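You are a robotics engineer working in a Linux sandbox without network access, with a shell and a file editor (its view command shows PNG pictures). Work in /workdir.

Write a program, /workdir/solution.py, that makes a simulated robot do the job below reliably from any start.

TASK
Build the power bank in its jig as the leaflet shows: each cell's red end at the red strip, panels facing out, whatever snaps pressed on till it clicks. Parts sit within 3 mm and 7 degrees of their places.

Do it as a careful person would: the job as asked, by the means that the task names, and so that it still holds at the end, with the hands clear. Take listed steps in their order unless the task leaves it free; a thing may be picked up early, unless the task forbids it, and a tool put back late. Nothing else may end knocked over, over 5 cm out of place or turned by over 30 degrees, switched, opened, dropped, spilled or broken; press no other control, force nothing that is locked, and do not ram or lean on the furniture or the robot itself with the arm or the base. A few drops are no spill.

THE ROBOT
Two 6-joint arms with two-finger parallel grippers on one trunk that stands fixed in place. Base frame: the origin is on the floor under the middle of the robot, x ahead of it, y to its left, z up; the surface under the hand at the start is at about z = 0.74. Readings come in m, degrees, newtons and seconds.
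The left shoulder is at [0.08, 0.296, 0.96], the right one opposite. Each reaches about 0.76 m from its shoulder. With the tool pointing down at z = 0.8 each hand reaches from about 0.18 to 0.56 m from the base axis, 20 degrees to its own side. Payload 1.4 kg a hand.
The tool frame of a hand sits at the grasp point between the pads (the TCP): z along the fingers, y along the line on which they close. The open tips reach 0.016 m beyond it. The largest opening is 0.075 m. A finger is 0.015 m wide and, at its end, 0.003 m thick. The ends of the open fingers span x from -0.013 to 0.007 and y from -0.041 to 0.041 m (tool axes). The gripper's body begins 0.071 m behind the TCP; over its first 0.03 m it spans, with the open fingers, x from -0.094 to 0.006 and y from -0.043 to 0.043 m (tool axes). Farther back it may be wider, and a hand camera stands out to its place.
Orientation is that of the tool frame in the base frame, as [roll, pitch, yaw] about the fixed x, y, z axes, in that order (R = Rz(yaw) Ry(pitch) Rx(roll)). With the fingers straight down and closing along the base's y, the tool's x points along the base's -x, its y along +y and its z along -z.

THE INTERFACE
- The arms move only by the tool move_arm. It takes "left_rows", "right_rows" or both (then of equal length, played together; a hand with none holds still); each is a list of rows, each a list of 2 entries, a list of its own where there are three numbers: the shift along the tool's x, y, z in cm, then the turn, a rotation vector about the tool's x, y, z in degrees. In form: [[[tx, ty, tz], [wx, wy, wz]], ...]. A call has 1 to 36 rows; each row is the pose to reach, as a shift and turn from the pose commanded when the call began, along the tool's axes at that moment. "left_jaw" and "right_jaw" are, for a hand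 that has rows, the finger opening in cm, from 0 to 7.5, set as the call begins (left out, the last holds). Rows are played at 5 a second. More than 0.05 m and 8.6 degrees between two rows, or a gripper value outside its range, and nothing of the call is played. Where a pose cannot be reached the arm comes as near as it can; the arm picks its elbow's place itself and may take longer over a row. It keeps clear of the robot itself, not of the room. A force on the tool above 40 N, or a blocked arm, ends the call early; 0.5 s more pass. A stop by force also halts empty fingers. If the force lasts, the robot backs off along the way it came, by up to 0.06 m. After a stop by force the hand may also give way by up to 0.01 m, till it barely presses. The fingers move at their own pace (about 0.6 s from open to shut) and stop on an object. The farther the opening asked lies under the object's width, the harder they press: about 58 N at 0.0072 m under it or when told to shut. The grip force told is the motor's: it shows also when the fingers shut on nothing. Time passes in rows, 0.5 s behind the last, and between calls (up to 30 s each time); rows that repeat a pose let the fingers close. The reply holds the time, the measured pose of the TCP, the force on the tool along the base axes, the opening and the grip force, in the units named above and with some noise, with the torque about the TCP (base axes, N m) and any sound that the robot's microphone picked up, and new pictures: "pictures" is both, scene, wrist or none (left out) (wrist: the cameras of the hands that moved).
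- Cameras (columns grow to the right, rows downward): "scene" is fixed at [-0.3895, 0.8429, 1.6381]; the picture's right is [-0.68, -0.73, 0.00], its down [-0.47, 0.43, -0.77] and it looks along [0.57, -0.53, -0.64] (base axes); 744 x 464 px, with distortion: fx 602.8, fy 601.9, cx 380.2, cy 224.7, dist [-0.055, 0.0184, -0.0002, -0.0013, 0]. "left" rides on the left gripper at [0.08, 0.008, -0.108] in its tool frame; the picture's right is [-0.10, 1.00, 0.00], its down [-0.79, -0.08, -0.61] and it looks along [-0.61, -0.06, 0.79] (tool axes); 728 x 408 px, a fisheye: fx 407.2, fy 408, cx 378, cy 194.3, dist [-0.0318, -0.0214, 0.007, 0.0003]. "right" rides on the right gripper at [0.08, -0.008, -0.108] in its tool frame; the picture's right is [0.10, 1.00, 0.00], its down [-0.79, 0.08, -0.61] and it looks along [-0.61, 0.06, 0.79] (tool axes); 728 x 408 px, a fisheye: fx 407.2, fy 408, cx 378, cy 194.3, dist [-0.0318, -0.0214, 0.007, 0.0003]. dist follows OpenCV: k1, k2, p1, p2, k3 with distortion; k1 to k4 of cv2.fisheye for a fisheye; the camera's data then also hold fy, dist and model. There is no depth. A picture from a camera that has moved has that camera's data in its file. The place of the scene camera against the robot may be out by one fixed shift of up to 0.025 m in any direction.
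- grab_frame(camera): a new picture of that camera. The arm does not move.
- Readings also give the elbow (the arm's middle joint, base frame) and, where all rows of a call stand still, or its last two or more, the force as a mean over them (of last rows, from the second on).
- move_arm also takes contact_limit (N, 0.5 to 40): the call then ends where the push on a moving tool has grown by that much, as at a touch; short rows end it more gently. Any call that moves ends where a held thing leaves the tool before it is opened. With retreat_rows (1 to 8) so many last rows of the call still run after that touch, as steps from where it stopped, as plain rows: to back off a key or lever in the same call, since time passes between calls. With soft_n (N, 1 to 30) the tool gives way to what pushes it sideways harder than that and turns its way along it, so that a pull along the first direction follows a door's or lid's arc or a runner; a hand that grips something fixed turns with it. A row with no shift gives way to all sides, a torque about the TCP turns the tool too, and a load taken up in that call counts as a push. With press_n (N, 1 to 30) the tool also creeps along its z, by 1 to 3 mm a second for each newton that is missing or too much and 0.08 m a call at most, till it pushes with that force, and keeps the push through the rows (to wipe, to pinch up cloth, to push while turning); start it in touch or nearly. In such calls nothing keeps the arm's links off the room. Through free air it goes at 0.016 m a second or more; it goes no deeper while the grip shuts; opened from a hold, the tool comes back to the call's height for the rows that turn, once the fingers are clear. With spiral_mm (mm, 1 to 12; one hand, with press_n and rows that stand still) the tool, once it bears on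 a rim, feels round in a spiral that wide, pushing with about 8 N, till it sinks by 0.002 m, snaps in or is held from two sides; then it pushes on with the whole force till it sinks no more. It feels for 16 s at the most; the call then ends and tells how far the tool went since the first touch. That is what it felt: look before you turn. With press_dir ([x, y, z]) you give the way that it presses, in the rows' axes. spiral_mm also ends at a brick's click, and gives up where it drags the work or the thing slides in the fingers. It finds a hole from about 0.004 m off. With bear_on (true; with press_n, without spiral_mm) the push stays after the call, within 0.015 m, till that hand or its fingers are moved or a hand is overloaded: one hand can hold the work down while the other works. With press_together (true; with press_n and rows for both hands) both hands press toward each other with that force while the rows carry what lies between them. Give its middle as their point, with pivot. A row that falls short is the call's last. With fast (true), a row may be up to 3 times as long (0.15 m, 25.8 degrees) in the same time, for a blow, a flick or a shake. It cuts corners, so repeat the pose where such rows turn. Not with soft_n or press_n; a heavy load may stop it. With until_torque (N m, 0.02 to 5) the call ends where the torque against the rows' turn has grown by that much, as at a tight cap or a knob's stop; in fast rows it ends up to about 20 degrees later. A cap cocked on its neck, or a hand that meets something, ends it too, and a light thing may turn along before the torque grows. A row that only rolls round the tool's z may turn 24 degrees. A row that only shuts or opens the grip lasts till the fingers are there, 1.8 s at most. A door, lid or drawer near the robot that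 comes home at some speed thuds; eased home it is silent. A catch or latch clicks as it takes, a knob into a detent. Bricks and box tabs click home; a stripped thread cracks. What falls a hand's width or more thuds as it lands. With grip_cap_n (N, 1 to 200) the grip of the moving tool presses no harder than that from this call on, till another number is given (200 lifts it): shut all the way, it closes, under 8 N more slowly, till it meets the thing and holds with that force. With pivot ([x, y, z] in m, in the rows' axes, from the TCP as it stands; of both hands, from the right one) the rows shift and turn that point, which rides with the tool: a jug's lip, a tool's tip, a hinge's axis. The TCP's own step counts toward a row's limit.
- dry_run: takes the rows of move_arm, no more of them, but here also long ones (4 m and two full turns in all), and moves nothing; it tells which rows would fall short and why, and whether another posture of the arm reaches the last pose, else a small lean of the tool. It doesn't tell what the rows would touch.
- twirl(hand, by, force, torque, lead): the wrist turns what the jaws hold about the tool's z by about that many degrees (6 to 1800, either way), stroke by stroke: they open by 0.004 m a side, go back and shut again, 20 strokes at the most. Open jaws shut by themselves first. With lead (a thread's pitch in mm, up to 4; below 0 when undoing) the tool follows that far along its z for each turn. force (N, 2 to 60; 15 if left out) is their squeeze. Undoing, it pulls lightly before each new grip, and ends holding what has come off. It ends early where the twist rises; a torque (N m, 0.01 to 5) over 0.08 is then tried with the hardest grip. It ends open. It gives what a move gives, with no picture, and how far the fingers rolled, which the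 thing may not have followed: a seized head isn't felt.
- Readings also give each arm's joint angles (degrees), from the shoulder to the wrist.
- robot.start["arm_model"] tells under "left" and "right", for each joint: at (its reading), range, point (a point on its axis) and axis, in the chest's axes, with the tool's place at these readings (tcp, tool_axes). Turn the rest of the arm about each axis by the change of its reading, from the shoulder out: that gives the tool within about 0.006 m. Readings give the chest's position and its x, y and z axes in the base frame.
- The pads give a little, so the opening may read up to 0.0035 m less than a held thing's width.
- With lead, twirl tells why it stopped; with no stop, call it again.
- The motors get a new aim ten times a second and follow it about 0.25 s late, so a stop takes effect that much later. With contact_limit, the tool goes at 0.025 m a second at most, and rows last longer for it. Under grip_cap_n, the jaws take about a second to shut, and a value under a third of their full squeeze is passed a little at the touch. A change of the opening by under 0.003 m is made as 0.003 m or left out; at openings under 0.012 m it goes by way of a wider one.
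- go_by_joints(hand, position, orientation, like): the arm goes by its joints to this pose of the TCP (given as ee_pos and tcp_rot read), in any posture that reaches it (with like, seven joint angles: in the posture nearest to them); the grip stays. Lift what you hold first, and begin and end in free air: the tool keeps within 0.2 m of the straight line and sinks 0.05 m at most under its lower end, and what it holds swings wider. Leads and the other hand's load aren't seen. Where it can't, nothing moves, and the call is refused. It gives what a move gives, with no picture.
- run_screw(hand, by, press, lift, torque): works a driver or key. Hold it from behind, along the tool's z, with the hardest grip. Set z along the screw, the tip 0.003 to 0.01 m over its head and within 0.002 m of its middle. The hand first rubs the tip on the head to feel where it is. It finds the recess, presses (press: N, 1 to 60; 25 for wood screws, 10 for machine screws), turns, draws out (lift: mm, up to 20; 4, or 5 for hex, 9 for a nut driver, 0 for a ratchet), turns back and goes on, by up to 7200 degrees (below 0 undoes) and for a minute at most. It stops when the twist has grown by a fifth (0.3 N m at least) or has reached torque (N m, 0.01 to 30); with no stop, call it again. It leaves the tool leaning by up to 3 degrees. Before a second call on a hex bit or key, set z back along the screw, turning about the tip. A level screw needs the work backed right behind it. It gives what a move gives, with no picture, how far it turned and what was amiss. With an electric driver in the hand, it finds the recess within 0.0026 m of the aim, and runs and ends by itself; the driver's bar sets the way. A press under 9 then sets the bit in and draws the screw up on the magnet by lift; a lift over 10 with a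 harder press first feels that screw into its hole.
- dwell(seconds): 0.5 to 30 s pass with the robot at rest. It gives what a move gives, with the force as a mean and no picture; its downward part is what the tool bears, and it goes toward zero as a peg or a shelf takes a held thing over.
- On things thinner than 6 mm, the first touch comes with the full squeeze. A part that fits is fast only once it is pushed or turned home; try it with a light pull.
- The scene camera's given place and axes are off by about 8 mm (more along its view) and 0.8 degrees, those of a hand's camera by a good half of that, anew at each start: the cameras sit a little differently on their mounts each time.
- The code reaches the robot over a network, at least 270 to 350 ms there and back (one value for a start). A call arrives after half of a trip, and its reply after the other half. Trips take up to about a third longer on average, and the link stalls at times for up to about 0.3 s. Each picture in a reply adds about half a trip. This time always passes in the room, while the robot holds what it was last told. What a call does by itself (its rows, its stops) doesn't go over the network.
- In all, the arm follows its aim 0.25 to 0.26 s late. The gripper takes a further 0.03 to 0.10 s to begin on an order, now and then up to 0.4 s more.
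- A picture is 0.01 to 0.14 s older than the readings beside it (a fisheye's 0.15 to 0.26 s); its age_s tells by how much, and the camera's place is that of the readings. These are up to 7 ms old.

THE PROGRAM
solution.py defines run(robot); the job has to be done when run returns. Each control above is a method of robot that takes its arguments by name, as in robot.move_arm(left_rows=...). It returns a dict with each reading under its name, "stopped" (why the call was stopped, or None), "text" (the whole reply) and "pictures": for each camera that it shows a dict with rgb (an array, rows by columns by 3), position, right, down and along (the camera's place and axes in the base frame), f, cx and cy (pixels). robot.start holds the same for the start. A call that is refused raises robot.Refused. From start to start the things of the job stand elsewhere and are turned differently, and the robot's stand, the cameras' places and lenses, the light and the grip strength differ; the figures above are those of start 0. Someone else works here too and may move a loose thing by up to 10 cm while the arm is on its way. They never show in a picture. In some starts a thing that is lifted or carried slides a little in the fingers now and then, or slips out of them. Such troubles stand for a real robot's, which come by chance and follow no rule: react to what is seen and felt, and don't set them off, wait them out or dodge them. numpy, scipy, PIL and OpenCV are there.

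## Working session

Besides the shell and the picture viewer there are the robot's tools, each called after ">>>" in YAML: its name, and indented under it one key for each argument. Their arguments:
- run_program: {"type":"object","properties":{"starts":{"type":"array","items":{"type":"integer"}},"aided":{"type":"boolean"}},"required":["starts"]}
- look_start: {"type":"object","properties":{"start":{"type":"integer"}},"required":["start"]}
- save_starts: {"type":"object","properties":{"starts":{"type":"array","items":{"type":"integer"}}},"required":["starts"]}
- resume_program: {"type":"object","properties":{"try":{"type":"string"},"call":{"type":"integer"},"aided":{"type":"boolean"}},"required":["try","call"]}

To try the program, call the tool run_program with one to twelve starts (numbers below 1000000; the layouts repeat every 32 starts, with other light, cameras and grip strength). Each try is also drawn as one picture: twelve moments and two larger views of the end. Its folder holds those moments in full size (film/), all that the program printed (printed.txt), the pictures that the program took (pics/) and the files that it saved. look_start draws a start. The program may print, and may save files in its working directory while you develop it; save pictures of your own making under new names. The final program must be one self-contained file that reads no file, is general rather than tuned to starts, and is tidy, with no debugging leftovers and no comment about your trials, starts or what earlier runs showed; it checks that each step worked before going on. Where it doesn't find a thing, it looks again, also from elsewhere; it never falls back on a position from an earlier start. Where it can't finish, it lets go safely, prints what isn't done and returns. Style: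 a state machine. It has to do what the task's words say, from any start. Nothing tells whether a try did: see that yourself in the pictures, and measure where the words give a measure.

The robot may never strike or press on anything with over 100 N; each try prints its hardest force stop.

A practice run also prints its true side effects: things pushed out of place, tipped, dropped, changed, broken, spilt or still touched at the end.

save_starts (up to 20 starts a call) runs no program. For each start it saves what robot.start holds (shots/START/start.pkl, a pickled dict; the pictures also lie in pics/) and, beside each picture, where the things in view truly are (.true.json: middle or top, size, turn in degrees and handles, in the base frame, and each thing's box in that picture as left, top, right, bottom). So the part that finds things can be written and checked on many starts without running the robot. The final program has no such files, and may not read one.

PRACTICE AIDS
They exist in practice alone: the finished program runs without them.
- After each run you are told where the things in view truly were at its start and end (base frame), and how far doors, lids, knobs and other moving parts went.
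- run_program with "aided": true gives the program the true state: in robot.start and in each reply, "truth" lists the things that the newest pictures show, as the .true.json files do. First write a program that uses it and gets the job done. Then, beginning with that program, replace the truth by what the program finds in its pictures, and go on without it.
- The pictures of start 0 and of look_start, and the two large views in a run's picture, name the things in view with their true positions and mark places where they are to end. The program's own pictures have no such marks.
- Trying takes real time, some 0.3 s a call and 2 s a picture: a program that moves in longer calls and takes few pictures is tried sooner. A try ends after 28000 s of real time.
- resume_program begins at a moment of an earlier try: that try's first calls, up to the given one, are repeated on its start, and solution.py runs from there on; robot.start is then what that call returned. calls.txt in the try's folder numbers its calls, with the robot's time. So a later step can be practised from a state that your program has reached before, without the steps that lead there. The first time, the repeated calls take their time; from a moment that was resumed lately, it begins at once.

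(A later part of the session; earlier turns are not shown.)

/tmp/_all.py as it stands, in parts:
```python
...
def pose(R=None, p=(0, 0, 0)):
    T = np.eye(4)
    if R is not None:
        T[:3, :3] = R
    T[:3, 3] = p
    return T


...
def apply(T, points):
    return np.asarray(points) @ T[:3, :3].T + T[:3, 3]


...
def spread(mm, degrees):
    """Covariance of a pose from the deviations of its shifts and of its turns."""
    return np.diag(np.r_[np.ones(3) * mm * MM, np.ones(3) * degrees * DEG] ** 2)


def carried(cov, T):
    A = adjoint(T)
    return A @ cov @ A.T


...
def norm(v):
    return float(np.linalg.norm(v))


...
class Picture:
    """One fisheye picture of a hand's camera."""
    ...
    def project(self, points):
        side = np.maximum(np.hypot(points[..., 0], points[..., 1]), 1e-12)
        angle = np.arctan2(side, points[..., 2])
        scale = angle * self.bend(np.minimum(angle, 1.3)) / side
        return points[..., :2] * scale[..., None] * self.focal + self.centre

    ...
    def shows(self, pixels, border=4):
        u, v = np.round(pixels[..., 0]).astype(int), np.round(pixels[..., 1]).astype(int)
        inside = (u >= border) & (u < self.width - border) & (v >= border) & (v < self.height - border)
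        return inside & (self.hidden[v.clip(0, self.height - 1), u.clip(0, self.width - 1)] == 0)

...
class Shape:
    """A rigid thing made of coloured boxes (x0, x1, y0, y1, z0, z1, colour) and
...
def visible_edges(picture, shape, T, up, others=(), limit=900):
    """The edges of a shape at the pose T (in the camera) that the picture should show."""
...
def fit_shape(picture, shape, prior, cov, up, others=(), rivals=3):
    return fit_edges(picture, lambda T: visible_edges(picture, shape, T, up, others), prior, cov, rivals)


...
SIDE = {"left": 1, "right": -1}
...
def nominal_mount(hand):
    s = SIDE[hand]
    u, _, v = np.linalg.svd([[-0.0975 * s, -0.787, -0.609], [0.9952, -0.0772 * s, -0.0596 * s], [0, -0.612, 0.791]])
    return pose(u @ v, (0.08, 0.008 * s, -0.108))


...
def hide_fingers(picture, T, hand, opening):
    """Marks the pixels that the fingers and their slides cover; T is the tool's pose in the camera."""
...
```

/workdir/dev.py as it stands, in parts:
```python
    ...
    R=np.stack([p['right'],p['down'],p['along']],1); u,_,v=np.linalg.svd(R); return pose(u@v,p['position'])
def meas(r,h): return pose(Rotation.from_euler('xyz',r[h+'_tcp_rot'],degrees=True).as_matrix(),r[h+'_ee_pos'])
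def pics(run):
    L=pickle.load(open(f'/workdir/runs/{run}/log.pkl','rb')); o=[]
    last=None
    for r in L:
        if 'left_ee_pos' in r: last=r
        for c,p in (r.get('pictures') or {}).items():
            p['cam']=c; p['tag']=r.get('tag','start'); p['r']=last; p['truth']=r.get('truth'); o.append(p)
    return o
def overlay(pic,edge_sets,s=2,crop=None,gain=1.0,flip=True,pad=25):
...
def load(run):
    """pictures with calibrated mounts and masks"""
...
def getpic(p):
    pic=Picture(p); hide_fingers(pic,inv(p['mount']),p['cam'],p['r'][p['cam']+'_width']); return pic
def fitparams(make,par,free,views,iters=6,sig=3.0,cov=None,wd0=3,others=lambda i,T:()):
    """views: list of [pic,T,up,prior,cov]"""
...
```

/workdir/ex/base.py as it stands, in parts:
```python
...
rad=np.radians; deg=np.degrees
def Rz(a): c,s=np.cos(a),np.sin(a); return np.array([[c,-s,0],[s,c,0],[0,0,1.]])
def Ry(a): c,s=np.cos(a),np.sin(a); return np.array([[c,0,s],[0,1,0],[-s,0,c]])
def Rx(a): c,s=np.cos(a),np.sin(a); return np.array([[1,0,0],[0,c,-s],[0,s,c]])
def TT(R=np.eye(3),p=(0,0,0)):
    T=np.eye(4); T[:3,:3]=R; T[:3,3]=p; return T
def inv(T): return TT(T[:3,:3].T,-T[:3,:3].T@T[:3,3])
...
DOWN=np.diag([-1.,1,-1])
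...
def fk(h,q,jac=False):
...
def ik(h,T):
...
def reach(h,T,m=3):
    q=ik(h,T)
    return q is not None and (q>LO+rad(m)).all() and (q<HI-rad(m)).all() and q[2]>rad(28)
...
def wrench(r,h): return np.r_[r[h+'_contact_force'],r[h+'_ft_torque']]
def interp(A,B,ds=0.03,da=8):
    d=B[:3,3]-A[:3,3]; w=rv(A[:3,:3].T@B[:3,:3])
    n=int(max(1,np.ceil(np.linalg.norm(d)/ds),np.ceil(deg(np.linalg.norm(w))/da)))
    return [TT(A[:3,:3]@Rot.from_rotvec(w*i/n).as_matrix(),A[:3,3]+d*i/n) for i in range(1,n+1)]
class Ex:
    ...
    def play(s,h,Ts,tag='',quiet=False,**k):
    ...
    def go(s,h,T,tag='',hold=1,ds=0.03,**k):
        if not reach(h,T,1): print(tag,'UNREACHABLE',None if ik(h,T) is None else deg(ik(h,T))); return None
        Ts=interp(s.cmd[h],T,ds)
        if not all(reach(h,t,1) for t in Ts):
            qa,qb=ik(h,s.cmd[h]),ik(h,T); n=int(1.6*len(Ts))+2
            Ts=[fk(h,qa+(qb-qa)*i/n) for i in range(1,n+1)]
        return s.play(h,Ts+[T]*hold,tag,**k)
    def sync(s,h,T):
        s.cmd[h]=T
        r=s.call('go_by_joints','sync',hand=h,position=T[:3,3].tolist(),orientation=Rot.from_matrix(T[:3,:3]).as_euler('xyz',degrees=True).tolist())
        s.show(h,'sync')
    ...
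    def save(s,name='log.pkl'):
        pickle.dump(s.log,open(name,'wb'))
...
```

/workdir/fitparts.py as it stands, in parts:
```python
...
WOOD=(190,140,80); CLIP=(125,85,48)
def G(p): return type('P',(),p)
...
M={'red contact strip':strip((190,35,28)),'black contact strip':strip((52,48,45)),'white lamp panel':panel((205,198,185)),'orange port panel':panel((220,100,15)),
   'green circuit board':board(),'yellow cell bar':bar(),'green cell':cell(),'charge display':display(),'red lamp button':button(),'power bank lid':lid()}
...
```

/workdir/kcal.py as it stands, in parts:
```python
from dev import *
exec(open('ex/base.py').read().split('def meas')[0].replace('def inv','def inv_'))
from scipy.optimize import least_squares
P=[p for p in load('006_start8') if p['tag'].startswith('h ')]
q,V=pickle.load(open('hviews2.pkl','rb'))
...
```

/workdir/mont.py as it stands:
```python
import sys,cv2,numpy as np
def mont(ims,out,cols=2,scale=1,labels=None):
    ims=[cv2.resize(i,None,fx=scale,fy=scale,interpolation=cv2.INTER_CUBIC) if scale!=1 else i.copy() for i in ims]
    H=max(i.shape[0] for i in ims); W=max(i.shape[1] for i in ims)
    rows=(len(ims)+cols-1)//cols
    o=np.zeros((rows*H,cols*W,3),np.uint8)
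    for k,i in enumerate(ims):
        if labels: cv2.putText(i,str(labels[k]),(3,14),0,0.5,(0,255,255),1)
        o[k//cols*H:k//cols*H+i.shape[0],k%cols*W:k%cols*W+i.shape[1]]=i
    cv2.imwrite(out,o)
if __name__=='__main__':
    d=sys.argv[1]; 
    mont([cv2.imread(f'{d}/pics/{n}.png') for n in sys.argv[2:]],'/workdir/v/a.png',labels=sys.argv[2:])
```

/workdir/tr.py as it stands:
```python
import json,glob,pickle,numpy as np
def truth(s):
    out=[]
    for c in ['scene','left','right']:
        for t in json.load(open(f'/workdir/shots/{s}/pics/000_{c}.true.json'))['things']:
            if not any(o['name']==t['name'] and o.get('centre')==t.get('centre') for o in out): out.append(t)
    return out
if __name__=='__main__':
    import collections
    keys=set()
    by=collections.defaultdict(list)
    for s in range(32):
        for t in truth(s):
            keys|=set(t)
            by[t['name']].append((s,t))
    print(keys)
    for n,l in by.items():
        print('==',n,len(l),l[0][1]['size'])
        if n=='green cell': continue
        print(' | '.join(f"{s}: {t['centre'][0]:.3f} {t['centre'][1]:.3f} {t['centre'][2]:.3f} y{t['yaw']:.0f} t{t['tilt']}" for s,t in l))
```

View /workdir/v/a.png

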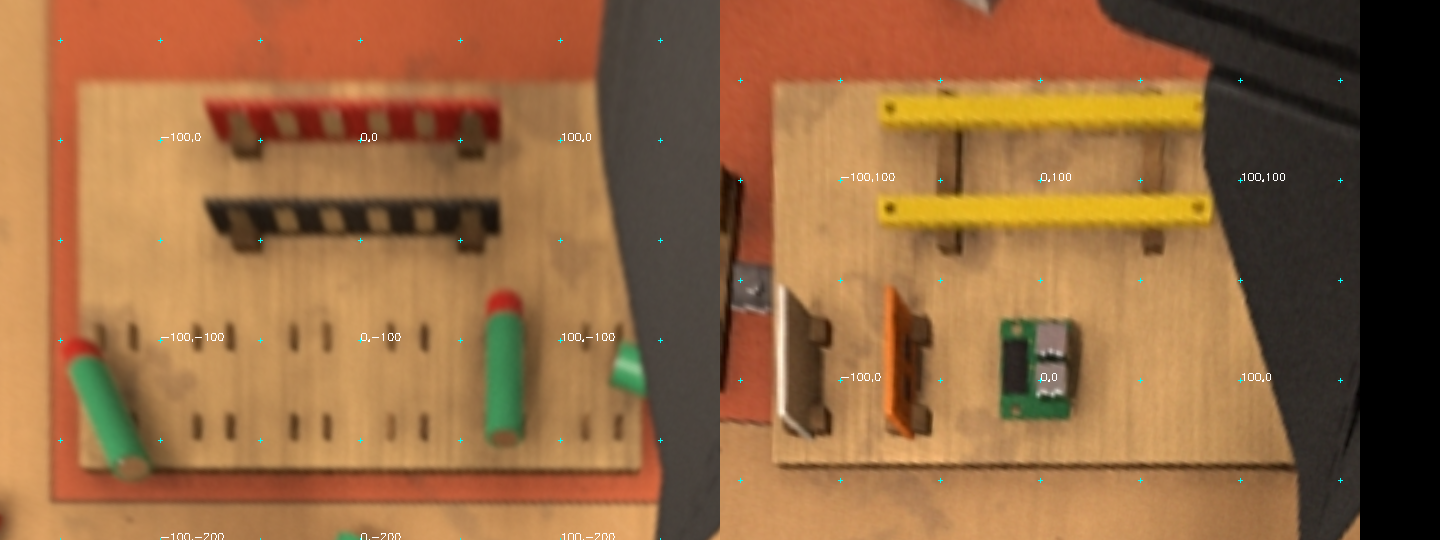

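```bash
cd /workdir && cat > fittray.py <<'E'
from fitparts import *
def ltray(p):
    g=G(p); B=[(-g.a,g.a,g.y0,g.y1,-8,0,WOOD)]
    for y,c in((0,(190,35,28)),(-46,(52,48,45))):
        B.append((-70,70,y-1.6,y+1.6,0,g.h,c))
        for s in(-1,1):
            for e in(-1,1): B.append((e*48.2,e*62,y+s*2.4,y+s*10.3,0,6.1,CLIP))
    for i in range(6):
        for s in(-1,1):
            for e in(-1,1):
                x=(i-2.5)*48+s*g.px; y=-120+e*g.py; B.append((x-g.pa,x+g.pa,y-g.pb,y+g.pb,0,g.ph,(100,65,35)))
    return Shape(B)
def rtray(p):
    g=G(p); B=[(g.x0,g.x1,g.y0,g.y1,-8,0,WOOD)]
    for y in(75,123): B.append((-75,85,y-6,y+6,g.rh,g.bh,(205,175,20)))
    for s in(-1,1): B.append((5+s*g.r0,5+s*g.r1,g.ra,g.rb,0,g.rh,CLIP))
    B+=[(-17,17,-24,24,8,g.bt,(25,115,55)),(-14.8,-3.2,-12.9,12.9,9,g.sh,(45,42,42)),(-116.8,-113.2,-30,30,0,g.h,(205,198,185)),(-66.8,-63.2,-30,30,0,g.h,(220,100,15))]
    for s in(-1,1):
        B.append((2.8,17,s*2.25,s*16.7,9,g.ph,(130,122,115)))
        for x in(-115,-65):
            for e in(-1,1): B.append((x+s*2.7,x+s*10.5,e*16.1,e*27.9,0,6.1,CLIP))
    return Shape(B)
ims=[]
for name,h,make,par in(('red contact strip','left',ltray,dict(a=140,y0=-163,y1=29,h=17.3,px=8,py=22,pa=1.5,pb=6,ph=4)),('green circuit board','right',rtray,dict(x0=-133,x1=143,y0=-42,y1=149,rh=8,bh=13.05,r0=45.5,r1=55,ra=62,rb=136,bt=9.6,sh=12.9,h=24.2,ph=18.1))):
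    V=[]; S=make(par)
    for run in ['007_start25','007_start0','007_start16']:
        P=load(run); t=[t for p in P if p['truth'] for t in p['truth'] if t['name']==name][0]
        for p in P:
            if p['cam']==h and (p['tag'].startswith('ov') or ('|' in p['tag'] and p['tag'].split('|')[0].split()[-1] in('strip','board','panel','bar') and p['tag'].split('|')[1] in('0 0','0 25','95 15','-95 15'))):
                pic=getpic(p); W=pose(rot(Z*t['yaw']*DEG),t['centre'][:2]+[0.748]); T=inv(p['C'])@W; cov=carried(spread(4,2),inv(T)@inv(p['mount']))+spread(2,0.3)
                f=fit_shape(pic,S,T,cov,p['C'][2,:3]); V.append([pic,f.T,p['C'][2,:3],T,cov,f.score])
    print([round(float(v[5]),2) for v in V]); m=np.median([v[5] for v in V])
    V=[v[:5] for v in V if v[5]>.8*m]; fitparams(make,par,list(par),V,iters=7)
# lid
make,par,zc=M['power bank lid']; S=make(par); V=[]
for run in ['007_start25','007_start0','007_start16']:
    P=load(run); t=[t for p in P if p['truth'] for t in p['truth'] if 'lid' in t['name']][0]
    for p in P:
        if p['tag'] in('ov1','ov2') or 'lid' in p['tag']:
            pic=getpic(p); W=pose(rot(Z*t['yaw']*DEG),t['centre'][:2]+[0.74]); T=inv(p['C'])@W; cov=carried(spread(4,2),inv(T)@inv(p['mount']))+spread(2,0.3)
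            f=fit_shape(pic,S,T,cov,p['C'][2,:3]); V.append([pic,f.T,p['C'][2,:3],T,cov,f.score,f.count])
print([(round(float(v[5]),2),v[6]) for v in V])
V=[v[:5] for v in V if v[6]>150]; q=fitparams(make,par,list(par),V,iters=9,sig=5,wd0=5)
mont([overlay(v[0],[visible_edges(v[0],make(q),v[1],v[2])],2,True,pad=8)[:400,:800] for v in sorted(V,key=lambda v:norm(v[1][:3,3]))[:2]],'v/a.png',2)
E
python fittray.py
```

```text
[0.57, 0.58, 0.56, 0.53, 0.53, 0.46, 0.44, 0.45, 0.61, 0.52, 0.49, 0.42, 0.55, 0.54, 0.58, 0.59, 0.45, 0.44, 0.37, 0.56, 0.62, 0.59, 0.6, 0.62, 0.58, 0.5, 0.37, 0.48, 0.54]
score 0.616 0.535 a=139.31 y0=-160.92 y1=28.14 h=16.87 px=8.21 py=22.00 pa=1.82 pb=5.67 ph=2.96
[0.56, 0.5, 0.48, 0.56, 0.44, 0.44, 0.41, 0.37, 0.42, 0.44, 0.37, 0.4, 0.44, 0.45, 0.42, 0.45, 0.4, 0.4, 0.41, 0.4, 0.53, 0.58, 0.57, 0.49, 0.4, 0.42, 0.45, 0.46, 0.43, 0.43, 0.39, 0.4, 0.36, 0.43, 0.4, 0.47, 0.45, 0.36, 0.4, 0.41, 0.52, 0.48, 0.4, 0.53, 0.41, 0.42, 0.34, 0.32, 0.38, 0.41, 0.36, 0.39, 0.42, 0.45, 0.43, 0.4, 0.39, 0.37, 0.41, 0.41]
score 0.5 0.417 x0=-134.61 x1=144.43 y0=-40.96 y1=148.30 rh=7.45 bh=12.48 r0=45.19 r1=54.90 ra=61.70 rb=136.40 bt=8.96 sh=11.62 h=24.25 ph=17.58
[(0.51, 711), (0.54, 709), (0.49, 562), (0.65, 542), (0.56, 557), (0.57, 659), (0.57, 685), (0.45, 619), (0.62, 576), (0.59, 751), (0.61, 690), (0.59, 704), (0.56, 595), (0.59, 663), (0.5, 547)]
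score 0.69 0.552 w=39.74 wi=37.00(±5.0) z0=0.08 h=15.96 h0=-47.19 h1=47.12 hw=6.67 hz=32.41 ht=41.01 w0=62.04 w1=79.95 ww=15.42 q0=-42.09 q1=42.78 qa=5.13 qb=5.49 px=-78.37 pr=2.53 ph=5.32
```

View /workdir/v/a.png

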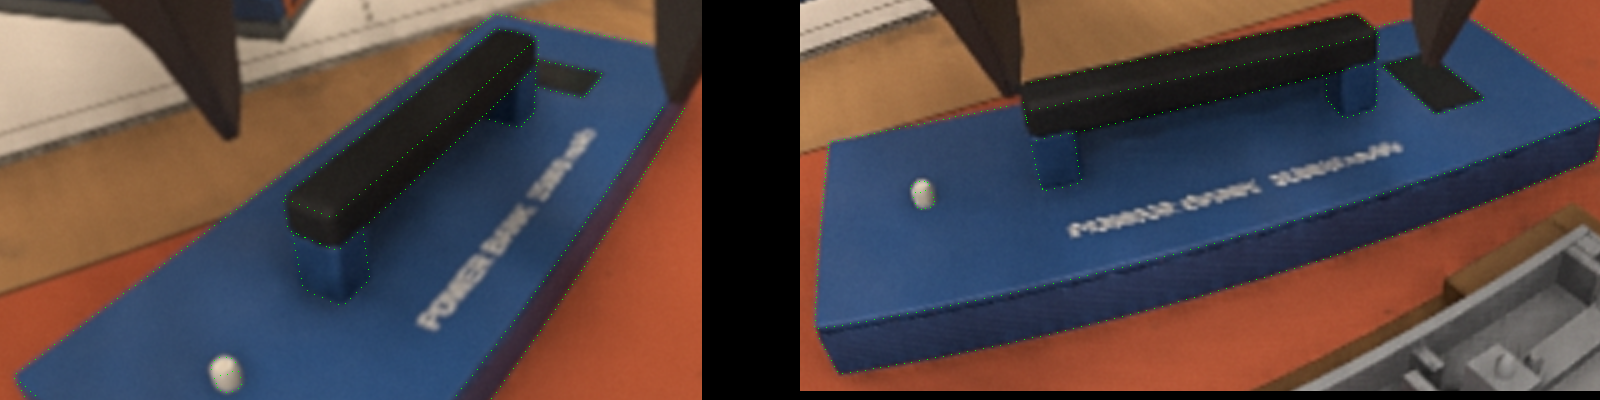

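```bash
cd /workdir && cat > t.py <<'E'
from dev import *
exec(open('ex/base.py').read().split('def interp')[0].replace('def inv','def inv_'))
for run in ['005_start18','005_start3','006_start8','007_start0','007_start25']:
    L=pickle.load(open(f'runs/{run}/log.pkl','rb'))
    for h in ('left','right'):
        D=[];T=[];Q=[];mv=[];prev=None
        for r in L[3:]:
            if 'left_ee_pos' not in r or h+'_rows' not in r['args'][1]: continue
            if any('reach' in k for k in r): break
            qm=ik(h,meas(r,h)); qc=ik(h,r['cmd'][h])
            if qm is None or qc is None: continue
            w=wrench(r,h)
            D.append(deg(qc-qm)); T.append(fk(h,qm,True).T@w); Q.append(qm); mv.append(deg(qm-prev) if prev is not None else np.zeros(6)); prev=qm
        if len(D)<15: continue
        D=np.array(D);T=np.array(T);mv=np.array(mv)
        o=[]
        for j in range(6):
            a=np.polyfit(D[:,j],T[:,j],1); res=T[:,j]-np.polyval(a,D[:,j])
            up=D[mv[:,j]>0.5,j]; dn=D[mv[:,j]<-0.5,j]
            o.append(f'j{j+1} k={-a[0]:.3f} b={a[1]:.2f} res={res.std()/abs(a[0]):.2f}° up {up.mean():.2f}±{up.std():.2f} dn {dn.mean():.2f}±{dn.std():.2f}')
        print(run,h,len(D)); print('  '+'\n  '.join(o))
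E
python t.py 2>/dev/null
```

```text
005_start18 left 40
  j1 k=0.814 b=-0.04 res=0.35° up 0.03±0.05 dn 0.08±0.02
  j2 k=0.038 b=-0.02 res=7.88° up 0.08±0.15 dn -0.19±0.21
  j3 k=0.230 b=-0.09 res=2.13° up -0.23±0.25 dn -0.04±0.24
  j4 k=-0.138 b=-0.06 res=2.87° up 0.04±0.16 dn 0.06±0.18
  j5 k=-0.107 b=0.02 res=0.98° up 0.05±0.01 dn -0.01±0.12
  j6 k=0.029 b=-0.01 res=1.75° up 0.01±0.04 dn -0.01±0.00
005_start3 left 40
  j1 k=0.322 b=0.03 res=0.81° up 0.08±0.04 dn 0.03±0.01
  j2 k=-0.142 b=0.10 res=2.67° up 0.06±0.10 dn -0.13±0.14
  j3 k=1.022 b=-0.02 res=0.65° up -0.24±0.17 dn -0.21±0.15
  j4 k=-0.745 b=0.05 res=0.73° up 0.09±0.18 dn 0.20±0.13
  j5 k=-0.015 b=-0.00 res=6.25° up 0.01±0.08 dn -0.14±0.03
  j6 k=0.004 b=0.01 res=18.13° up 0.03±0.04 dn -0.09±0.05
006_start8 left 54
  j1 k=0.160 b=0.01 res=1.30° up 0.10±0.10 dn -0.13±0.08
  j2 k=-0.336 b=0.06 res=0.77° up 0.13±0.40 dn -0.40±0.16
  j3 k=1.037 b=-0.19 res=0.56° up 0.08±0.23 dn -0.16±0.35
  j4 k=-0.879 b=-0.12 res=0.47° up 0.22±0.23 dn -0.11±0.21
  j5 k=0.078 b=-0.01 res=1.22° up 0.19±0.11 dn -0.23±0.22
  j6 k=-0.113 b=0.00 res=0.42° up 0.22±0.13 dn -0.22±0.11
007_start0 left 62
  j1 k=-0.264 b=0.00 res=0.90° up 0.15±0.07 dn -0.06±0.11
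  j2 k=0.203 b=0.06 res=2.44° up 0.37±0.38 dn -0.10±0.34
  j3 k=0.774 b=-0.08 res=1.13° up 0.08±0.25 dn -0.25±0.29
  j4 k=0.170 b=-0.11 res=4.29° up 0.23±0.29 dn -0.30±0.29
  j5 k=0.142 b=0.01 res=0.66° up 0.20±0.30 dn -0.10±0.33
  j6 k=-0.014 b=-0.01 res=6.95° up 0.27±0.14 dn -0.21±0.24
007_start0 right 137
  j1 k=-0.005 b=-0.00 res=39.94° up 0.09±0.11 dn -0.16±0.12
  j2 k=0.172 b=0.09 res=2.28° up 0.41±0.26 dn -0.06±0.34
  j3 k=1.470 b=0.01 res=0.50° up 0.21±0.23 dn -0.14±0.21
  j4 k=-0.140 b=-0.07 res=3.96° up 0.18±0.34 dn -0.40±0.37
  j5 k=0.032 b=-0.00 res=3.35° up 0.25±0.24 dn -0.30±0.13
  j6 k=0.051 b=-0.00 res=1.69° up 0.23±0.16 dn -0.33±0.19
007_start25 left 86
  j1 k=0.066 b=-0.03 res=4.15° up 0.12±0.11 dn -0.11±0.09
  j2 k=0.346 b=0.19 res=1.70° up 0.40±0.18 dn -0.16±0.33
  j3 k=1.192 b=-0.16 res=0.89° up -0.05±0.24 dn -0.41±0.27
  j4 k=-0.098 b=0.02 res=8.58° up 0.47±0.22 dn -0.08±0.27
  j5 k=0.047 b=0.01 res=2.10° up 0.18±0.19 dn -0.21±0.21
  j6 k=0.057 b=-0.00 res=2.26° up 0.19±0.18 dn -0.26±0.14
007_start25 right 116
  j1 k=0.398 b=0.04 res=0.62° up 0.14±0.08 dn -0.11±0.11
  j2 k=0.298 b=0.11 res=1.28° up 0.25±0.18 dn -0.24±0.28
  j3 k=0.759 b=0.05 res=1.09° up 0.16±0.16 dn -0.20±0.22
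  j4 k=-0.040 b=-0.01 res=15.30° up 0.39±0.17 dn -0.19±0.24
  j5 k=0.055 b=-0.01 res=2.05° up 0.13±0.26 dn -0.30±0.11
  j6 k=0.073 b=-0.00 res=1.29° up 0.25±0.16 dn -0.21±0.14
```

```bash
cd /workdir && cat ex/e2.py; cat > t.py <<'E'
from dev import *
exec(open('ex/base.py').read().split('def interp')[0].replace('def inv','def inv_'))
np.set_printoptions(precision=2,floatmode='fixed',sign=' ')
L=pickle.load(open(f'runs/005_start3/log.pkl','rb')); h='left'; p=None
for r in L[1:]:
    if 'left_ee_pos' not in r: continue
    qm=ik(h,meas(r,h)); qc=ik(h,r['cmd'][h])
    if p is not None: print(r['tag'][:14].ljust(14),'dc',deg(qc-p[0]),'dm',deg(qm-p[1]),'lag',deg(qc-qm))
    p=(qc,qm)
E
python t.py
```

```text
def run(robot):
    e=Ex(robot)
    e.sync('right',TT(DOWN,[0.28,-0.35,0.96]))
    T0=TT(Ry(rad(-15))@DOWN,[0.47,0.06,0.84])
    e.sync('left',TT(DOWN,[0.3,0.2,0.95]))
    e.go('left',T0,'T0',hold=2)
    for i in range(3): e.call('dwell','dw',seconds=2); e.show('left','dw')
    q0=ik('left',T0)
    # all joints ramp
    sg=np.array([1,1,-1,1,1,1.])
    for a in list(np.arange(0.2,2.5,0.2))+list(np.arange(2.2,-1.5,-0.2)):
        e.play('left',[fk('left',q0+sg*rad(a))]*2,f'ramp {a:.1f}',quiet=True)
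        print('ramp',round(a,1),(deg(ik('left',meas(e.last,'left'))-q0)*sg).round(2),wrench(e.last,'left'))
    rng=np.random.default_rng(0)
    for k in range(8):
        q=q0+rad(rng.normal(size=6)*1.0)
        amp=rad([.3,1.0,1.0,.8,.4,.6])*[1,1,-1,1,1,1]
        Ts=[]
        m=2 if k<4 else 1
        N=12
        for i in range(N): Ts+= [fk('left',q+amp*(-1)**i*(1.4-1.2*i/N)*(1 if m==2 else 1.6))]*m
        e.play('left',Ts+[fk('left',q)]*2,f'dither{m}')
    e.save()
sync           dc [10.39 -6.72 10.57 -3.38 -0.42 10.29] dm [10.47 -6.46 10.38 -3.23 -0.13 10.17] lag [-0.07 -0.27  0.20 -0.15 -0.29  0.13]
T0             dc [-10.98  40.00 -34.29 -18.73  -7.52 -10.12] dm [-10.84  39.11 -33.53 -18.99  -7.29  -9.47] lag [-0.21  0.62 -0.56  0.11 -0.51 -0.51]
dw             dc [ 0.00  0.00  0.00  0.00  0.00  0.00] dm [-0.01  0.01 -0.02  0.01 -0.00 -0.01] lag [-0.20  0.61 -0.54  0.10 -0.51 -0.50]
dw             dc [ 0.00  0.00  0.00  0.00  0.00  0.00] dm [-0.01  0.01 -0.02  0.01 -0.00 -0.01] lag [-0.19  0.60 -0.52  0.09 -0.51 -0.49]
dw             dc [ 0.00  0.00  0.00  0.00  0.00  0.00] dm [ 0.01  0.02 -0.04  0.02  0.00  0.01] lag [-0.20  0.58 -0.48  0.07 -0.51 -0.50]
ramp 0.2       dc [ 0.20  0.20 -0.20  0.20  0.20  0.20] dm [ 0.02  0.31 -0.54  0.35 -0.02 -0.29] lag [-0.01  0.46 -0.14 -0.08 -0.29 -0.01]
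ramp 0.4       dc [ 0.20  0.20 -0.20  0.20  0.20  0.20] dm [ 0.16  0.06 -0.01 -0.06  0.01  0.06] lag [ 0.02  0.61 -0.33  0.18 -0.11  0.13]
ramp 0.6       dc [ 0.20  0.20 -0.20  0.20  0.20  0.20] dm [ 0.14  0.20 -0.04  0.09  0.18  0.10] lag [ 0.09  0.61 -0.49  0.29 -0.09  0.23]
ramp 0.8       dc [ 0.20  0.20 -0.20  0.20  0.20  0.20] dm [ 0.08  0.07 -0.06  0.08  0.04 -0.03] lag [ 0.21  0.74 -0.63  0.41  0.07  0.46]
ramp 1.0       dc [ 0.20  0.20 -0.20  0.20  0.20  0.20] dm [ 0.23  0.39 -0.20  0.10  0.11  0.57] lag [ 0.18  0.55 -0.64  0.51  0.16  0.09]
ramp 1.2       dc [ 0.20  0.20 -0.20  0.20  0.20  0.20] dm [ 0.13  0.48 -0.67  0.53 -0.01  0.08] lag [ 0.25  0.28 -0.17  0.18  0.37  0.20]
ramp 1.4       dc [ 0.20  0.20 -0.20  0.20  0.20  0.20] dm [ 0.24  0.04 -0.07  0.05 -0.04  0.23] lag [ 0.21  0.44 -0.30  0.32  0.61  0.17]
ramp 1.6       dc [ 0.20  0.20 -0.20  0.20  0.20  0.20] dm [ 0.39  0.10  0.02  0.20  0.68  0.15] lag [ 0.02  0.54 -0.52  0.32  0.13  0.22]
ramp 1.8       dc [ 0.20  0.20 -0.20  0.20  0.20  0.20] dm [ 0.08  0.40 -0.47  0.29  0.01  0.44] lag [ 0.14  0.34 -0.25  0.23  0.32 -0.02]
ramp 2.0       dc [ 0.20  0.20 -0.20  0.20  0.20  0.20] dm [ 0.18  0.03  0.01 -0.05  0.02  0.08] lag [ 0.16  0.50 -0.46  0.48  0.50  0.09]
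ramp 2.2       dc [ 0.20  0.20 -0.20  0.20  0.20  0.20] dm [ 0.22  0.42 -0.53  0.73  0.35  0.05] lag [ 0.14  0.29 -0.13 -0.05  0.35  0.24]
ramp 2.4       dc [ 0.20  0.20 -0.20  0.20  0.20  0.20] dm [ 0.12  0.04 -0.06  0.02  0.02  0.12] lag [ 0.22  0.45 -0.26  0.14  0.53  0.33]
ramp 2.2       dc [-0.20 -0.20  0.20 -0.20 -0.20 -0.20] dm [-0.05  0.01  0.00 -0.01 -0.01 -0.05] lag [ 0.07  0.24 -0.07 -0.05  0.34  0.18]
ramp 2.0       dc [-0.20 -0.20  0.20 -0.20 -0.20 -0.20] dm [-0.19 -0.06  0.14 -0.15 -0.08 -0.18] lag [ 0.06  0.10 -0.00 -0.11  0.22  0.16]
ramp 1.8       dc [-0.20 -0.20  0.20 -0.20 -0.20 -0.20] dm [-0.02  0.06 -0.18  0.20  0.06  0.07] lag [-0.12 -0.15  0.37 -0.51 -0.04 -0.12]
ramp 1.6       dc [-0.20 -0.20  0.20 -0.20 -0.20 -0.20] dm [-0.15 -0.36  1.11 -1.04 -0.08 -0.12] lag [-0.17  0.01 -0.54  0.34 -0.16 -0.20]
ramp 1.4       dc [-0.20 -0.20  0.20 -0.20 -0.20 -0.20] dm [-0.15  0.09 -0.06 -0.02 -0.01 -0.05] lag [-0.22 -0.28 -0.27  0.15 -0.35 -0.35]
ramp 1.2       dc [-0.20 -0.20  0.20 -0.20 -0.20 -0.20] dm [-0.21 -0.06 -0.49  0.26 -0.09 -0.18] lag [-0.21 -0.42  0.42 -0.30 -0.46 -0.37]
ramp 1.0       dc [-0.20 -0.20  0.20 -0.20 -0.20 -0.20] dm [-0.29 -0.10  0.59 -0.48 -0.46 -0.48] lag [-0.11 -0.52  0.03 -0.03 -0.20 -0.09]
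ramp 0.8       dc [-0.20 -0.20  0.20 -0.20 -0.20 -0.20] dm [-0.12 -0.22 -0.04  0.14  0.02 -0.10] lag [-0.20 -0.50  0.26 -0.36 -0.42 -0.19]
ramp 0.6       dc [-0.20 -0.20  0.20 -0.20 -0.20 -0.20] dm [-0.38 -0.46  0.65 -0.53 -0.43 -0.04] lag [-0.01 -0.24 -0.18 -0.04 -0.18 -0.35]
ramp 0.4       dc [-0.20 -0.20  0.20 -0.20 -0.20 -0.20] dm [-0.09  0.05 -0.17  0.09  0.07 -0.08] lag [-0.12 -0.48  0.19 -0.33 -0.45 -0.47]
ramp 0.2       dc [-0.20 -0.20  0.20 -0.20 -0.20 -0.20] dm [-0.27 -0.11  0.09 -0.26 -0.54 -0.52] lag [-0.05 -0.57  0.29 -0.27 -0.12 -0.15]
ramp -0.0      dc [-0.20 -0.20  0.20 -0.20 -0.20 -0.20] dm [-0.13  0.09 -0.12  0.04 -0.03 -0.13] lag [-0.12 -0.87  0.61 -0.51 -0.29 -0.21]
ramp -0.2      dc [-0.20 -0.20  0.20 -0.20 -0.20 -0.20] dm [-0.32 -0.42  0.36 -0.31 -0.36 -0.07] lag [-0.00 -0.64  0.46 -0.40 -0.13 -0.35]
ramp -0.4      dc [-0.20 -0.20  0.20 -0.20 -0.20 -0.20] dm [-0.16 -0.08  0.29 -0.18 -0.04 -0.16] lag [-0.04 -0.76  0.37 -0.42 -0.30 -0.39]
ramp -0.6      dc [-0.20 -0.20  0.20 -0.20 -0.20 -0.20] dm [-0.11 -0.71  0.93 -0.78 -0.24 -0.42] lag [-0.13 -0.25 -0.36  0.16 -0.26 -0.16]
ramp -0.8      dc [-0.20 -0.20  0.20 -0.20 -0.20 -0.20] dm [-0.11  0.02 -0.04  0.03 -0.02 -0.11] lag [-0.22 -0.47 -0.12 -0.07 -0.43 -0.26]
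ramp -1.0      dc [-0.20 -0.20  0.20 -0.20 -0.20 -0.20] dm [-0.28 -0.09  0.09 -0.05 -0.12 -0.27] lag [-0.14 -0.59 -0.01 -0.22 -0.52 -0.19]
ramp -1.2      dc [-0.20 -0.20  0.20 -0.20 -0.20 -0.20] dm [-0.27 -0.10 -0.01 -0.13 -0.39 -0.04] lag [-0.06 -0.68  0.20 -0.30 -0.33 -0.35]
ramp -1.4      dc [-0.20 -0.20  0.20 -0.20 -0.20 -0.20] dm [-0.23 -0.46  0.60 -0.76 -0.33 -0.51] lag [-0.04 -0.42 -0.20  0.26 -0.19 -0.04]
dither2        dc [ 1.53  1.27 -0.76  1.50  0.86  1.76] dm [ 1.38  0.66 -0.41  1.40  0.75  1.69] lag [ 0.11  0.19 -0.54  0.37 -0.08  0.04]
dither2        dc [ 1.18  1.08 -1.34 -1.37 -0.09 -0.32] dm [ 1.21  1.16 -1.40 -1.20 -0.30 -0.38] lag [ 0.08  0.11 -0.49  0.20  0.13  0.10]
dither2        dc [-3.63 -1.17 -0.54  0.53  0.08 -0.36] dm [-3.59 -0.85 -1.01  0.96  0.14 -0.34] lag [ 0.04 -0.21 -0.02 -0.23  0.07  0.08]
dither2        dc [ 2.74  1.26  1.12  2.10 -0.12  0.67] dm [ 2.65  1.00  1.31  1.82 -0.15  0.76] lag [ 0.13  0.06 -0.21  0.05  0.11 -0.01]
dither1        dc [ 0.49 -0.95 -0.61 -2.29  0.21 -0.13] dm [ 0.60 -0.96 -0.69 -2.35  0.14 -0.35] lag [ 0.02  0.07 -0.14  0.11  0.17  0.20]
dither1        dc [-1.91 -0.30  0.58  1.46  0.67  0.14] dm [-1.91 -0.11  0.53  1.51  0.88  0.21] lag [ 0.02 -0.12 -0.08  0.06 -0.04  0.13]
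dither1        dc [ 0.36  0.08  0.94  0.95 -1.47  1.16] dm [ 0.38 -0.05  1.24  0.79 -1.35  1.29] lag [-0.01  0.01 -0.38  0.23 -0.17  0.00]
dither1        dc [ 2.00  0.91 -0.52 -1.81  2.72  0.45] dm [ 1.93  1.02 -0.54 -1.93  2.50  0.12] lag [ 0.06 -0.10 -0.36  0.36  0.04  0.33]
```

```bash
cd /workdir && cat > cover.py <<'E'
from dev import *
exec(open('ex/base.py').read().split('def meas')[0].replace('def inv','def inv_'))
def tool(yaw,pitch=0,roll=0): return Rz(rad(yaw))@Ry(rad(-pitch))@Rx(rad(roll))@DOWN
p=[p for p in pics('007_start25') if p['cam']=='left'][0]
xs=np.arange(0.85,0.12,-0.035); ys=np.arange(0.76,-0.7,-0.02); g=np.stack(np.broadcast_arrays(xs[:,None],ys[None],0.75),-1)
def cover(poses):
    n=np.zeros(g.shape[:2],int)
    for h,s in SIDE.items():
        for x,y,z,yaw,pitch,w in poses:
            T=pose(tool(yaw*s,pitch),(x,y*s,z)); assert reach(h,T),(x,y,deg(ik(h,T)))
            pic=Picture(p); hide_fingers(pic,inv(nominal_mount(h)),h,w); q=apply(inv(T@nominal_mount(h)),g)
            pic.hidden=cv2.dilate(pic.hidden,np.ones((25,25),np.uint8))
            n+=pic.shows(pic.project(q),14)&(np.linalg.norm(q,axis=2)<0.6)
    for x,r in zip(xs,n): print(f'{x:.2f}',''.join(str(v) if v else '.' for v in r))
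cover([(0.24,0.50,0.99,10,-28,.075),(0.24,0.2,0.99,-10,-28,.045),(0.39,0.2,0.99,-10,-12,0),(0.39,0.48,0.99,5,-12,0),(0.45,0.33,0.97,0,8,0)])
E
python cover.py
```

```text
Traceback (most recent call last):
  File "/workdir/cover.py", line 15, in <module>
    cover([(0.24,0.50,0.99,10,-28,.075),(0.24,0.2,0.99,-10,-28,.045),(0.39,0.2,0.99,-10,-12,0),(0.39,0.48,0.99,5,-12,0),(0.45,0.33,0.97,0,8,0)])
    ~~~~~^^^^^^^^^^^^^^^^^^^^^^^^^^^^^^^^^^^^^^^^^^^^^^^^^^^^^^^^^^^^^^^^^^^^^^^^^^^^^^^^^^^^^^^^^^^^^^^^^^^^^^^^^^^^^^^^^^^^^^^^^^^^^^^^^^^^^^^
  File "/workdir/cover.py", line 10, in cover
    T=pose(tool(yaw*s,pitch),(x,y*s,z)); assert reach(h,T),(x,y,deg(ik(h,T)))
                                                ~~~~~^^^^^
AssertionError: (0.24, 0.5, array([ 36.7199,  29.0442,  76.5159,  99.8444, -12.1861,  23.9633]))
```

```bash
cd /workdir && cat > cover.py <<'E'
from dev import *
exec(open('ex/base.py').read().split('def meas')[0].replace('def inv','def inv_'))
def tool(yaw,pitch=0,roll=0): return Rz(rad(yaw))@Ry(rad(-pitch))@Rx(rad(roll))@DOWN
p=[p for p in pics('007_start25') if p['cam']=='left'][0]
xs=np.arange(0.82,0.14,-0.035); ys=np.arange(0.74,-0.66,-0.02); g=np.stack(np.broadcast_arrays(xs[:,None],ys[None],0.75),-1)
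PIC={}
for h in SIDE:
    for w in(.075,.045,0):
        pic=Picture(p); hide_fingers(pic,inv(nominal_mount(h)),h,w); pic.hidden=cv2.dilate(pic.hidden,np.ones((29,29),np.uint8)); PIC[h,w]=pic
def one(v,w):
    x,y,z,yaw,pitch=v; n=0
    for h,s in SIDE.items():
        T=pose(tool(yaw*s,pitch),(x,y*s,z))
        if not reach(h,T,5) or y<0.17 or x<0.24 or x>0.44 or abs(yaw)>40 or z<0.92: return None
        q=apply(inv(T@nominal_mount(h)),g); pic=PIC[h,w]; d=np.linalg.norm(q,axis=2)
        n=n+(pic.shows(pic.project(q),18)&(d<0.62))*np.clip((0.75-d)/0.35,0,1)
    return n
imp=np.where((g[...,0]>0.19)&(g[...,0]<0.76)&(abs(g[...,1]-.05)<0.6),1,.3)
W=[.075,.045,0,0,0]; V=np.array([(0.26,0.46,0.96,15,-12),(0.26,0.2,0.96,-20,-12),(0.36,0.2,0.98,-12,0),(0.36,0.46,0.98,10,0),(0.42,0.3,0.96,0,8)],float)
N=[one(v,w) for v,w in zip(V,W)]; f=lambda N:(imp*(1-np.exp(-2*sum(N)))).sum(); best=f(N); rng=np.random.default_rng(1)
for it in range(12000):
    k=it%5; v=V[k]+rng.normal(size=5)*[.03,.04,.02,12,6]*rng.choice([.3,1,2]); v=np.r_[v[:3].round(2),v[3:].round()]; n=one(v,W[k])
    if n is None: continue
    M=N[:k]+[n]+N[k+1:]
    if f(M)>best: best,N,V[k]=f(M),M,v
print(V)
for x,r in zip(xs,sum((n>0)*1 for n in N)): print(f'{x:.2f}',''.join(str(v) if v else '.' for v in r))
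E
python cover.py
```

```text
[[  0.27   0.39   0.97  24.    -5.  ]
 [  0.24   0.3    0.94   5.   -22.  ]
 [  0.42   0.53   0.93 -39.     4.  ]
 [  0.39   0.29   0.92  39.    25.  ]
 [  0.44   0.18   0.92  -3.    31.  ]]
0.82 .111111111111222322222222222111112222211221111122222222222322211111111
0.78 .111111111122222322222222222112222222111222221122222222222322222111111
0.75 .111111112222222222222222222222222222111222222222222222222222222221111
0.71 1111111222222222322222222222222222222111122222222222222222322222222211
0.68 1111121122222333322222222222222222221111122222222222222222333322222223
0.64 1111222222222332222222222222223332221111123332222222222222223322223332
0.61 1122222222332332232222222222233333321111233333222222222223223323333322
0.57 1222222222234432222222222223333333432122333333332222222222223444332222
0.54 1123332233333443232222222233344455333233355444333222222223234444433223
0.50 2222223333333322222222222333233444433333444433344322222222222333333332
0.47 1222222233333333333222222222223444433333444443322222222233333333333222
0.43 1122222222333333333321122222223334422222444443222222112333333333322222
0.40 1112222222223333332222233222222333322222333333322233222223333332222222
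0.36 2211222222223333222223333222222333332223333333322233332222233332222222
0.33 2222333322222322222223333222223333332223333333322233332222222322222333
0.29 2222233333333222322223333222322222211111222222322233332222322233333333
0.26 1111123333322222233222222112222222211111222222221122222233222222333333
0.22 1111112222222222112222222222222222211111111111112222222221122222233333
0.19 1111112222221111111222222222222221111111111111111111112211111112222222
0.15 1111112211111111111122211111111111111111111111111111111111111111111222
```

```bash
cd /workdir && cat > ex/e5.py <<'E'
def run(robot):
    e=Ex(robot); h='left'
    e.sync('right',TT(DOWN,[0.25,-0.45,0.96]))
    e.sync('left',TT(DOWN,[0.3,0.2,0.95]))
    cells=[np.array(t['centre']) for t in robot.start['truth']]
    P=np.array([0.30,-0.0,0.0])
    def at(z,yaw=-30,pitch=0,d=(0,0)): return TT(tool(yaw,pitch),P+[d[0],d[1],z])
    e.go(h,at(0.80),quiet=True,left_jaw=0)
    e.go(h,at(0.77),'hover',hold=2)
    for z in (0.76,0.75,0.74,0.73,0.72,0.70,0.68,0.66):
        e.play(h,interp(e.cmd[h],at(z),0.005)+[at(z)]*2,f'p {z}',pictures='wrist' if z in(0.76,0.72,0.66) else 'none')
        if e.last['stopped']: break
    for d in ((0.01,0),(0.02,0),(-0.01,0),(-0.02,0),(0,0.01),(0,0.02),(0,-0.02),(0,0)):
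        T=at(z,d=d); e.play(h,interp(e.cmd[h],T,0.005)+[T]*2,f'l {d}')
    for a in (5,-5,0):
        T=at(z,yaw=-30+a); e.play(h,interp(e.cmd[h],T,0.005)+[T]*2,f'y {a}')
    e.go(h,at(0.80),'up',ds=0.01,hold=2)
    e.go(h,at(0.77),'hover',hold=2)
    e.play(h,[at(0.77)]*20,'press10',press_n=10); print(e.last['text'][-600:])
    e.play(h,[at(0.77)]*5,'after')
    e.play(h,[at(0.77)]*20,'press20',press_n=20)
    e.play(h,[at(0.77)]*5,'after')
    e.play(h,[at(0.80)]*5,'up30')
    e.sync(h,at(0.85))
    e.go(h,at(0.775),'hover',hold=2)
    e.play(h,interp(e.cmd[h],at(0.72),0.005),'contact',contact_limit=5); 
    e.play(h,[at(0.72)]*5,'after')
    e.play(h,[at(0.75)]*5,'up30')
    e.sync(h,at(0.85))
    # descents
    rng=np.random.default_rng(0); P=np.array([0.46,0.07,0.0])
    amp=rad([.3,1.0,-1.0,.8,.4,.6])
    def dith(T,N=12):
        q=ik(h,T); return [fk(h,q+amp*(-1)**i*1.6*(1.4-1.2*i/N)) for i in range(N)]+[T]*2
    for mode in 'abcd':
        for k in range(6):
            d=rng.normal(size=2)*0.004
            e.play(h,interp(e.cmd[h],at(0.85,d=d),0.02)+dith(at(0.85,d=d)),f'D{mode}0',quiet=True)
            if mode=='a': Ts=interp(e.cmd[h],at(0.842,d=d),0.002)
            if mode=='b': Ts=[at(0.842,d=d)]
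            if mode=='c': Ts=interp(e.cmd[h],at(0.826,d=d),0.004)
            if mode=='d': Ts=[fk(h,ik(h,at(0.85-0.001*(i+1),d=d))+amp*(-1)**i*0.7) for i in range(8)]+[at(0.842,d=d)]
            e.play(h,Ts,f'D{mode}1',quiet=True)
    e.save()
E
cat ex/base.py ex/e5.py > solution.py; python -c "
from tr import truth
print([(t['name'][:9],t['centre'][:2]) for t in truth(8) if t['centre'][0]<0.42])"
```

```text
[('green cel', [0.334, 0.42]), ('green cel', [0.222, 0.274]), ('green cel', [0.35, 0.298]), ('red lamp ', [0.39, -0.114])]
```

>>> run_program:
  starts: [8]
  aided: true

```text
start 8: the program ran to its end; ended at 216 s after 84 calls; force stops 1, the hardest at 41 N; side effects: none; picture: runs/008_start8/film.png
truly, at the start (base frame, m): black contact strip middle [0.558, 0.403, 0.757], turned -101.0 degrees; red contact strip middle [0.603, 0.394, 0.757], turned -101.0 degrees; white lamp panel middle [0.492, -0.066, 0.76], turned -89.0 degrees; orange port panel middle [0.493, -0.116, 0.76], turned -89.0 degrees; green circuit board middle [0.494, -0.181, 0.761], turned -89.0 degrees; green cell middle [0.56, 0.575, 0.753], turned 14.0 degrees; green cell middle [0.334, 0.42, 0.749], turned 42.0 degrees; green cell middle [0.466, 0.454, 0.76], turned -128.0 degrees; green cell middle [0.481, 0.394, 0.758], turned -101.0 degrees; green cell middle [0.222, 0.274, 0.749], turned 53.0 degrees; green cell middle [0.35, 0.298, 0.749], turned -67.0 degrees; charge display middle [0.436, -0.428, 0.747], turned -42.0 degrees; yellow cell bar middle [0.569, -0.185, 0.758], turned -89.0 degrees; yellow cell bar middle [0.617, -0.184, 0.758], turned -89.0 degrees; power bank lid middle [0.593, 0.112, 0.762], turned -96.0 degrees; red lamp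 button middle [0.39, -0.114, 0.745], turned 158.0 degrees
truly, at the end (base frame, m): black contact strip middle [0.558, 0.403, 0.757], turned -101.0 degrees; red contact strip middle [0.603, 0.394, 0.757], turned -101.0 degrees; white lamp panel middle [0.492, -0.066, 0.76], turned -89.0 degrees; orange port panel middle [0.493, -0.116, 0.76], turned -89.0 degrees; green circuit board middle [0.494, -0.181, 0.761], turned -89.0 degrees; green cell middle [0.56, 0.575, 0.753], turned 14.0 degrees; green cell middle [0.334, 0.42, 0.749], turned 42.0 degrees; green cell middle [0.466, 0.454, 0.76], turned -128.0 degrees; green cell middle [0.481, 0.394, 0.758], turned -101.0 degrees; green cell middle [0.222, 0.274, 0.749], turned 53.0 degrees; green cell middle [0.35, 0.298, 0.749], turned -67.0 degrees; charge display middle [0.436, -0.428, 0.747], turned -42.0 degrees; yellow cell bar middle [0.569, -0.185, 0.758], turned -89.0 degrees; yellow cell bar middle [0.617, -0.184, 0.758], turned -89.0 degrees; power bank lid middle [0.593, 0.112, 0.762], turned -96.0 degrees; red lamp button middle [0.39, -0.114, 0.745], turned 158.0 degrees
 4.33  14.13 -20.86  -0.38  -0.65] dp [ -5.9   3.3 -90.8] F [ 0.6  -0.3   0.2   0.05  0.   -0.02] w 0.0  
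press10 l 54.8 [ 0.3027 -0.0016  0.7812] dq [-0.29 -1.64  5.44 -6.3  -0.43 -0.4 ] dp [ -2.7   1.6 -11.2] F [-0.1   0.5   0.8   0.03  0.01  0.02] w 0.0  
83.7, 50.9, 89.6, 18.7]
left_elbow: [0.202, 0.1371, 1.1369]
right_ee_pos: [0.2498, -0.4509, 0.959]
right_tcp_rot: [-179.8, -0.3, 179.8]
right_contact_force: [0.8, 0.1, 1.4]
right_mean force: [-0.02, -0.05, -0.01]
right_ft_torque: [-0.03, -0.03, 0.01]
right_width: 0.075
right_gripper_force: 0.0
right_joint angles: [-32.7, 1.7, 0.0, 107.7, 70.7, 90.3, -32.4]
right_elbow: [0.084, -0.3149, 1.2239]
left joints allow a turn about the tool's z of: [140.0, -100.0]
chest position: [-0.0, 0.0001, 0.9599]
chest axes: [[1.0, 0.0, 0.0], [0.0, 1.0, 0.0], [0.0, 0.0, 1.0]]
stops so far: 1, the hardest at 41 N
after l 56.6 [ 0.3027 -0.0015  0.7811] dq [-0.3  -1.63  5.41 -6.27 -0.43 -0.41] dp [ -2.7   1.5 -11.1] F [-0.7   0.2  -0.3   0.05  0.01  0.01] w 0.0  
press20 l 61.5 [ 0.3023 -0.0023  0.755 ] dq [-0.22 -4.66  4.39 -2.19 -0.52 -0.34] dp [-2.3  2.3 15. ] F [-0.8   2.1  18.5   0.   -0.15  0.01] w 0.0  
after l 63.3 [ 0.3023 -0.0023  0.755 ] dq [-0.22 -4.66  4.39 -2.19 -0.52 -0.34] dp [-2.3  2.3 15. ] F [-1.3   0.6  19.7   0.   -0.15  0.03] w 0.0  
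up30 l 65.1 [ 0.3026 -0.0023  0.7574] dq [-0.24 -7.61  2.64  2.6  -0.49 -0.36] dp [-2.6  2.3 42.6] F [ 2.   -0.4   6.9   0.03 -0.02  0.  ] w 0.0  
sync l 66.2 [ 0.3014 -0.0002  0.8508] dq [-0.22  0.1   0.05  0.13 -0.22 -0.12] dp [-1.4  0.2 -0.8] F [-3.9   4.5  -0.7  -0.05 -0.02 -0.06] w 0.0  
hover l 68.1 [ 0.3002 -0.0003  0.7787] dq [-0.1   0.52  0.02 -0.35 -0.25 -0.  ] dp [-0.2  0.3 -3.7] F [ 0.4   0.   -0.4  -0.01  0.05  0.  ] w 0.0  
contact l 69.6 [0.299  0.     0.7685] dq [ 0.    6.12  1.32 -7.79 -0.23  0.1 ] dp [  1.    0.  -48.5] F [ 3.3  -4.5  -2.2   0.    0.02 -0.07] w 0.0 stopped in row 4 (left hand): the force on the tool changed by as much as was asked; the commanded pose now lies on the row's line, as far along as the tool got 
after l 71.4 [0.2985 0.001  0.7673] dq [-0.05  6.1   1.02 -7.56 -0.26  0.05] dp [  1.5  -1.  -47.3] F [ 0.8  -0.9  -0.1   0.01  0.   -0.02] w 0.0  
up30 l 73.3 [0.2984 0.0018 0.7969] dq [-0.08  5.67  1.73 -7.65 -0.19  0.02] dp [  1.6  -1.8 -46.9] F [-0.3  -0.1   0.   -0.04  0.    0.  ] w 0.0  
sync l 74.4 [0.3005 0.0017 0.8477] dq [-0.32 -0.07 -0.48  0.42 -0.25 -0.12] dp [-0.5 -1.7  2.3] F [-3.    2.   -1.   -0.08 -0.03  0.05] w 0.0
```

```bash
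cd /workdir && cat > t.py <<'E'
from dev import *
exec(open('ex/base.py').read().split('def interp')[0].replace('def inv','def inv_'))
np.set_printoptions(precision=2,floatmode='fixed',sign=' ')
L=pickle.load(open(f'runs/008_start8/log.pkl','rb')); h='left'; p=None
for r in L[1:]:
    if 'left_ee_pos' not in r: continue
    M=meas(r,h); qm=ik(h,M); qc=ik(h,r['cmd'][h]); t=r['tag']
    if t[:2] in('p ','ho') or r['stopped']:
        w=wrench(r,h); print(t.ljust(8),(M[:3,3]*1e3).round(1),'lag',deg(qc-qm),'tau',fk(h,qm,True).T@w,'F',w[:3],r['stopped'] or '')
    if t[0]=='D':
        e=(M[:3,3]-r['cmd'][h][:3,3])*1e3
        if t[2]=='0': p=e
        else: print(t,'settled',p,'then',e,'lag',deg(qc-qm))
    if t.startswith('press'): print(r['args'][1].keys(),r['stopped'],[k for k in r if k not in L[2]], r['t'])
E
python t.py
```

```text
Traceback (most recent call last):
  File "/workdir/t.py", line 10, in <module>
    if t[0]=='D':
       ~^^^
IndexError: string index out of range
```

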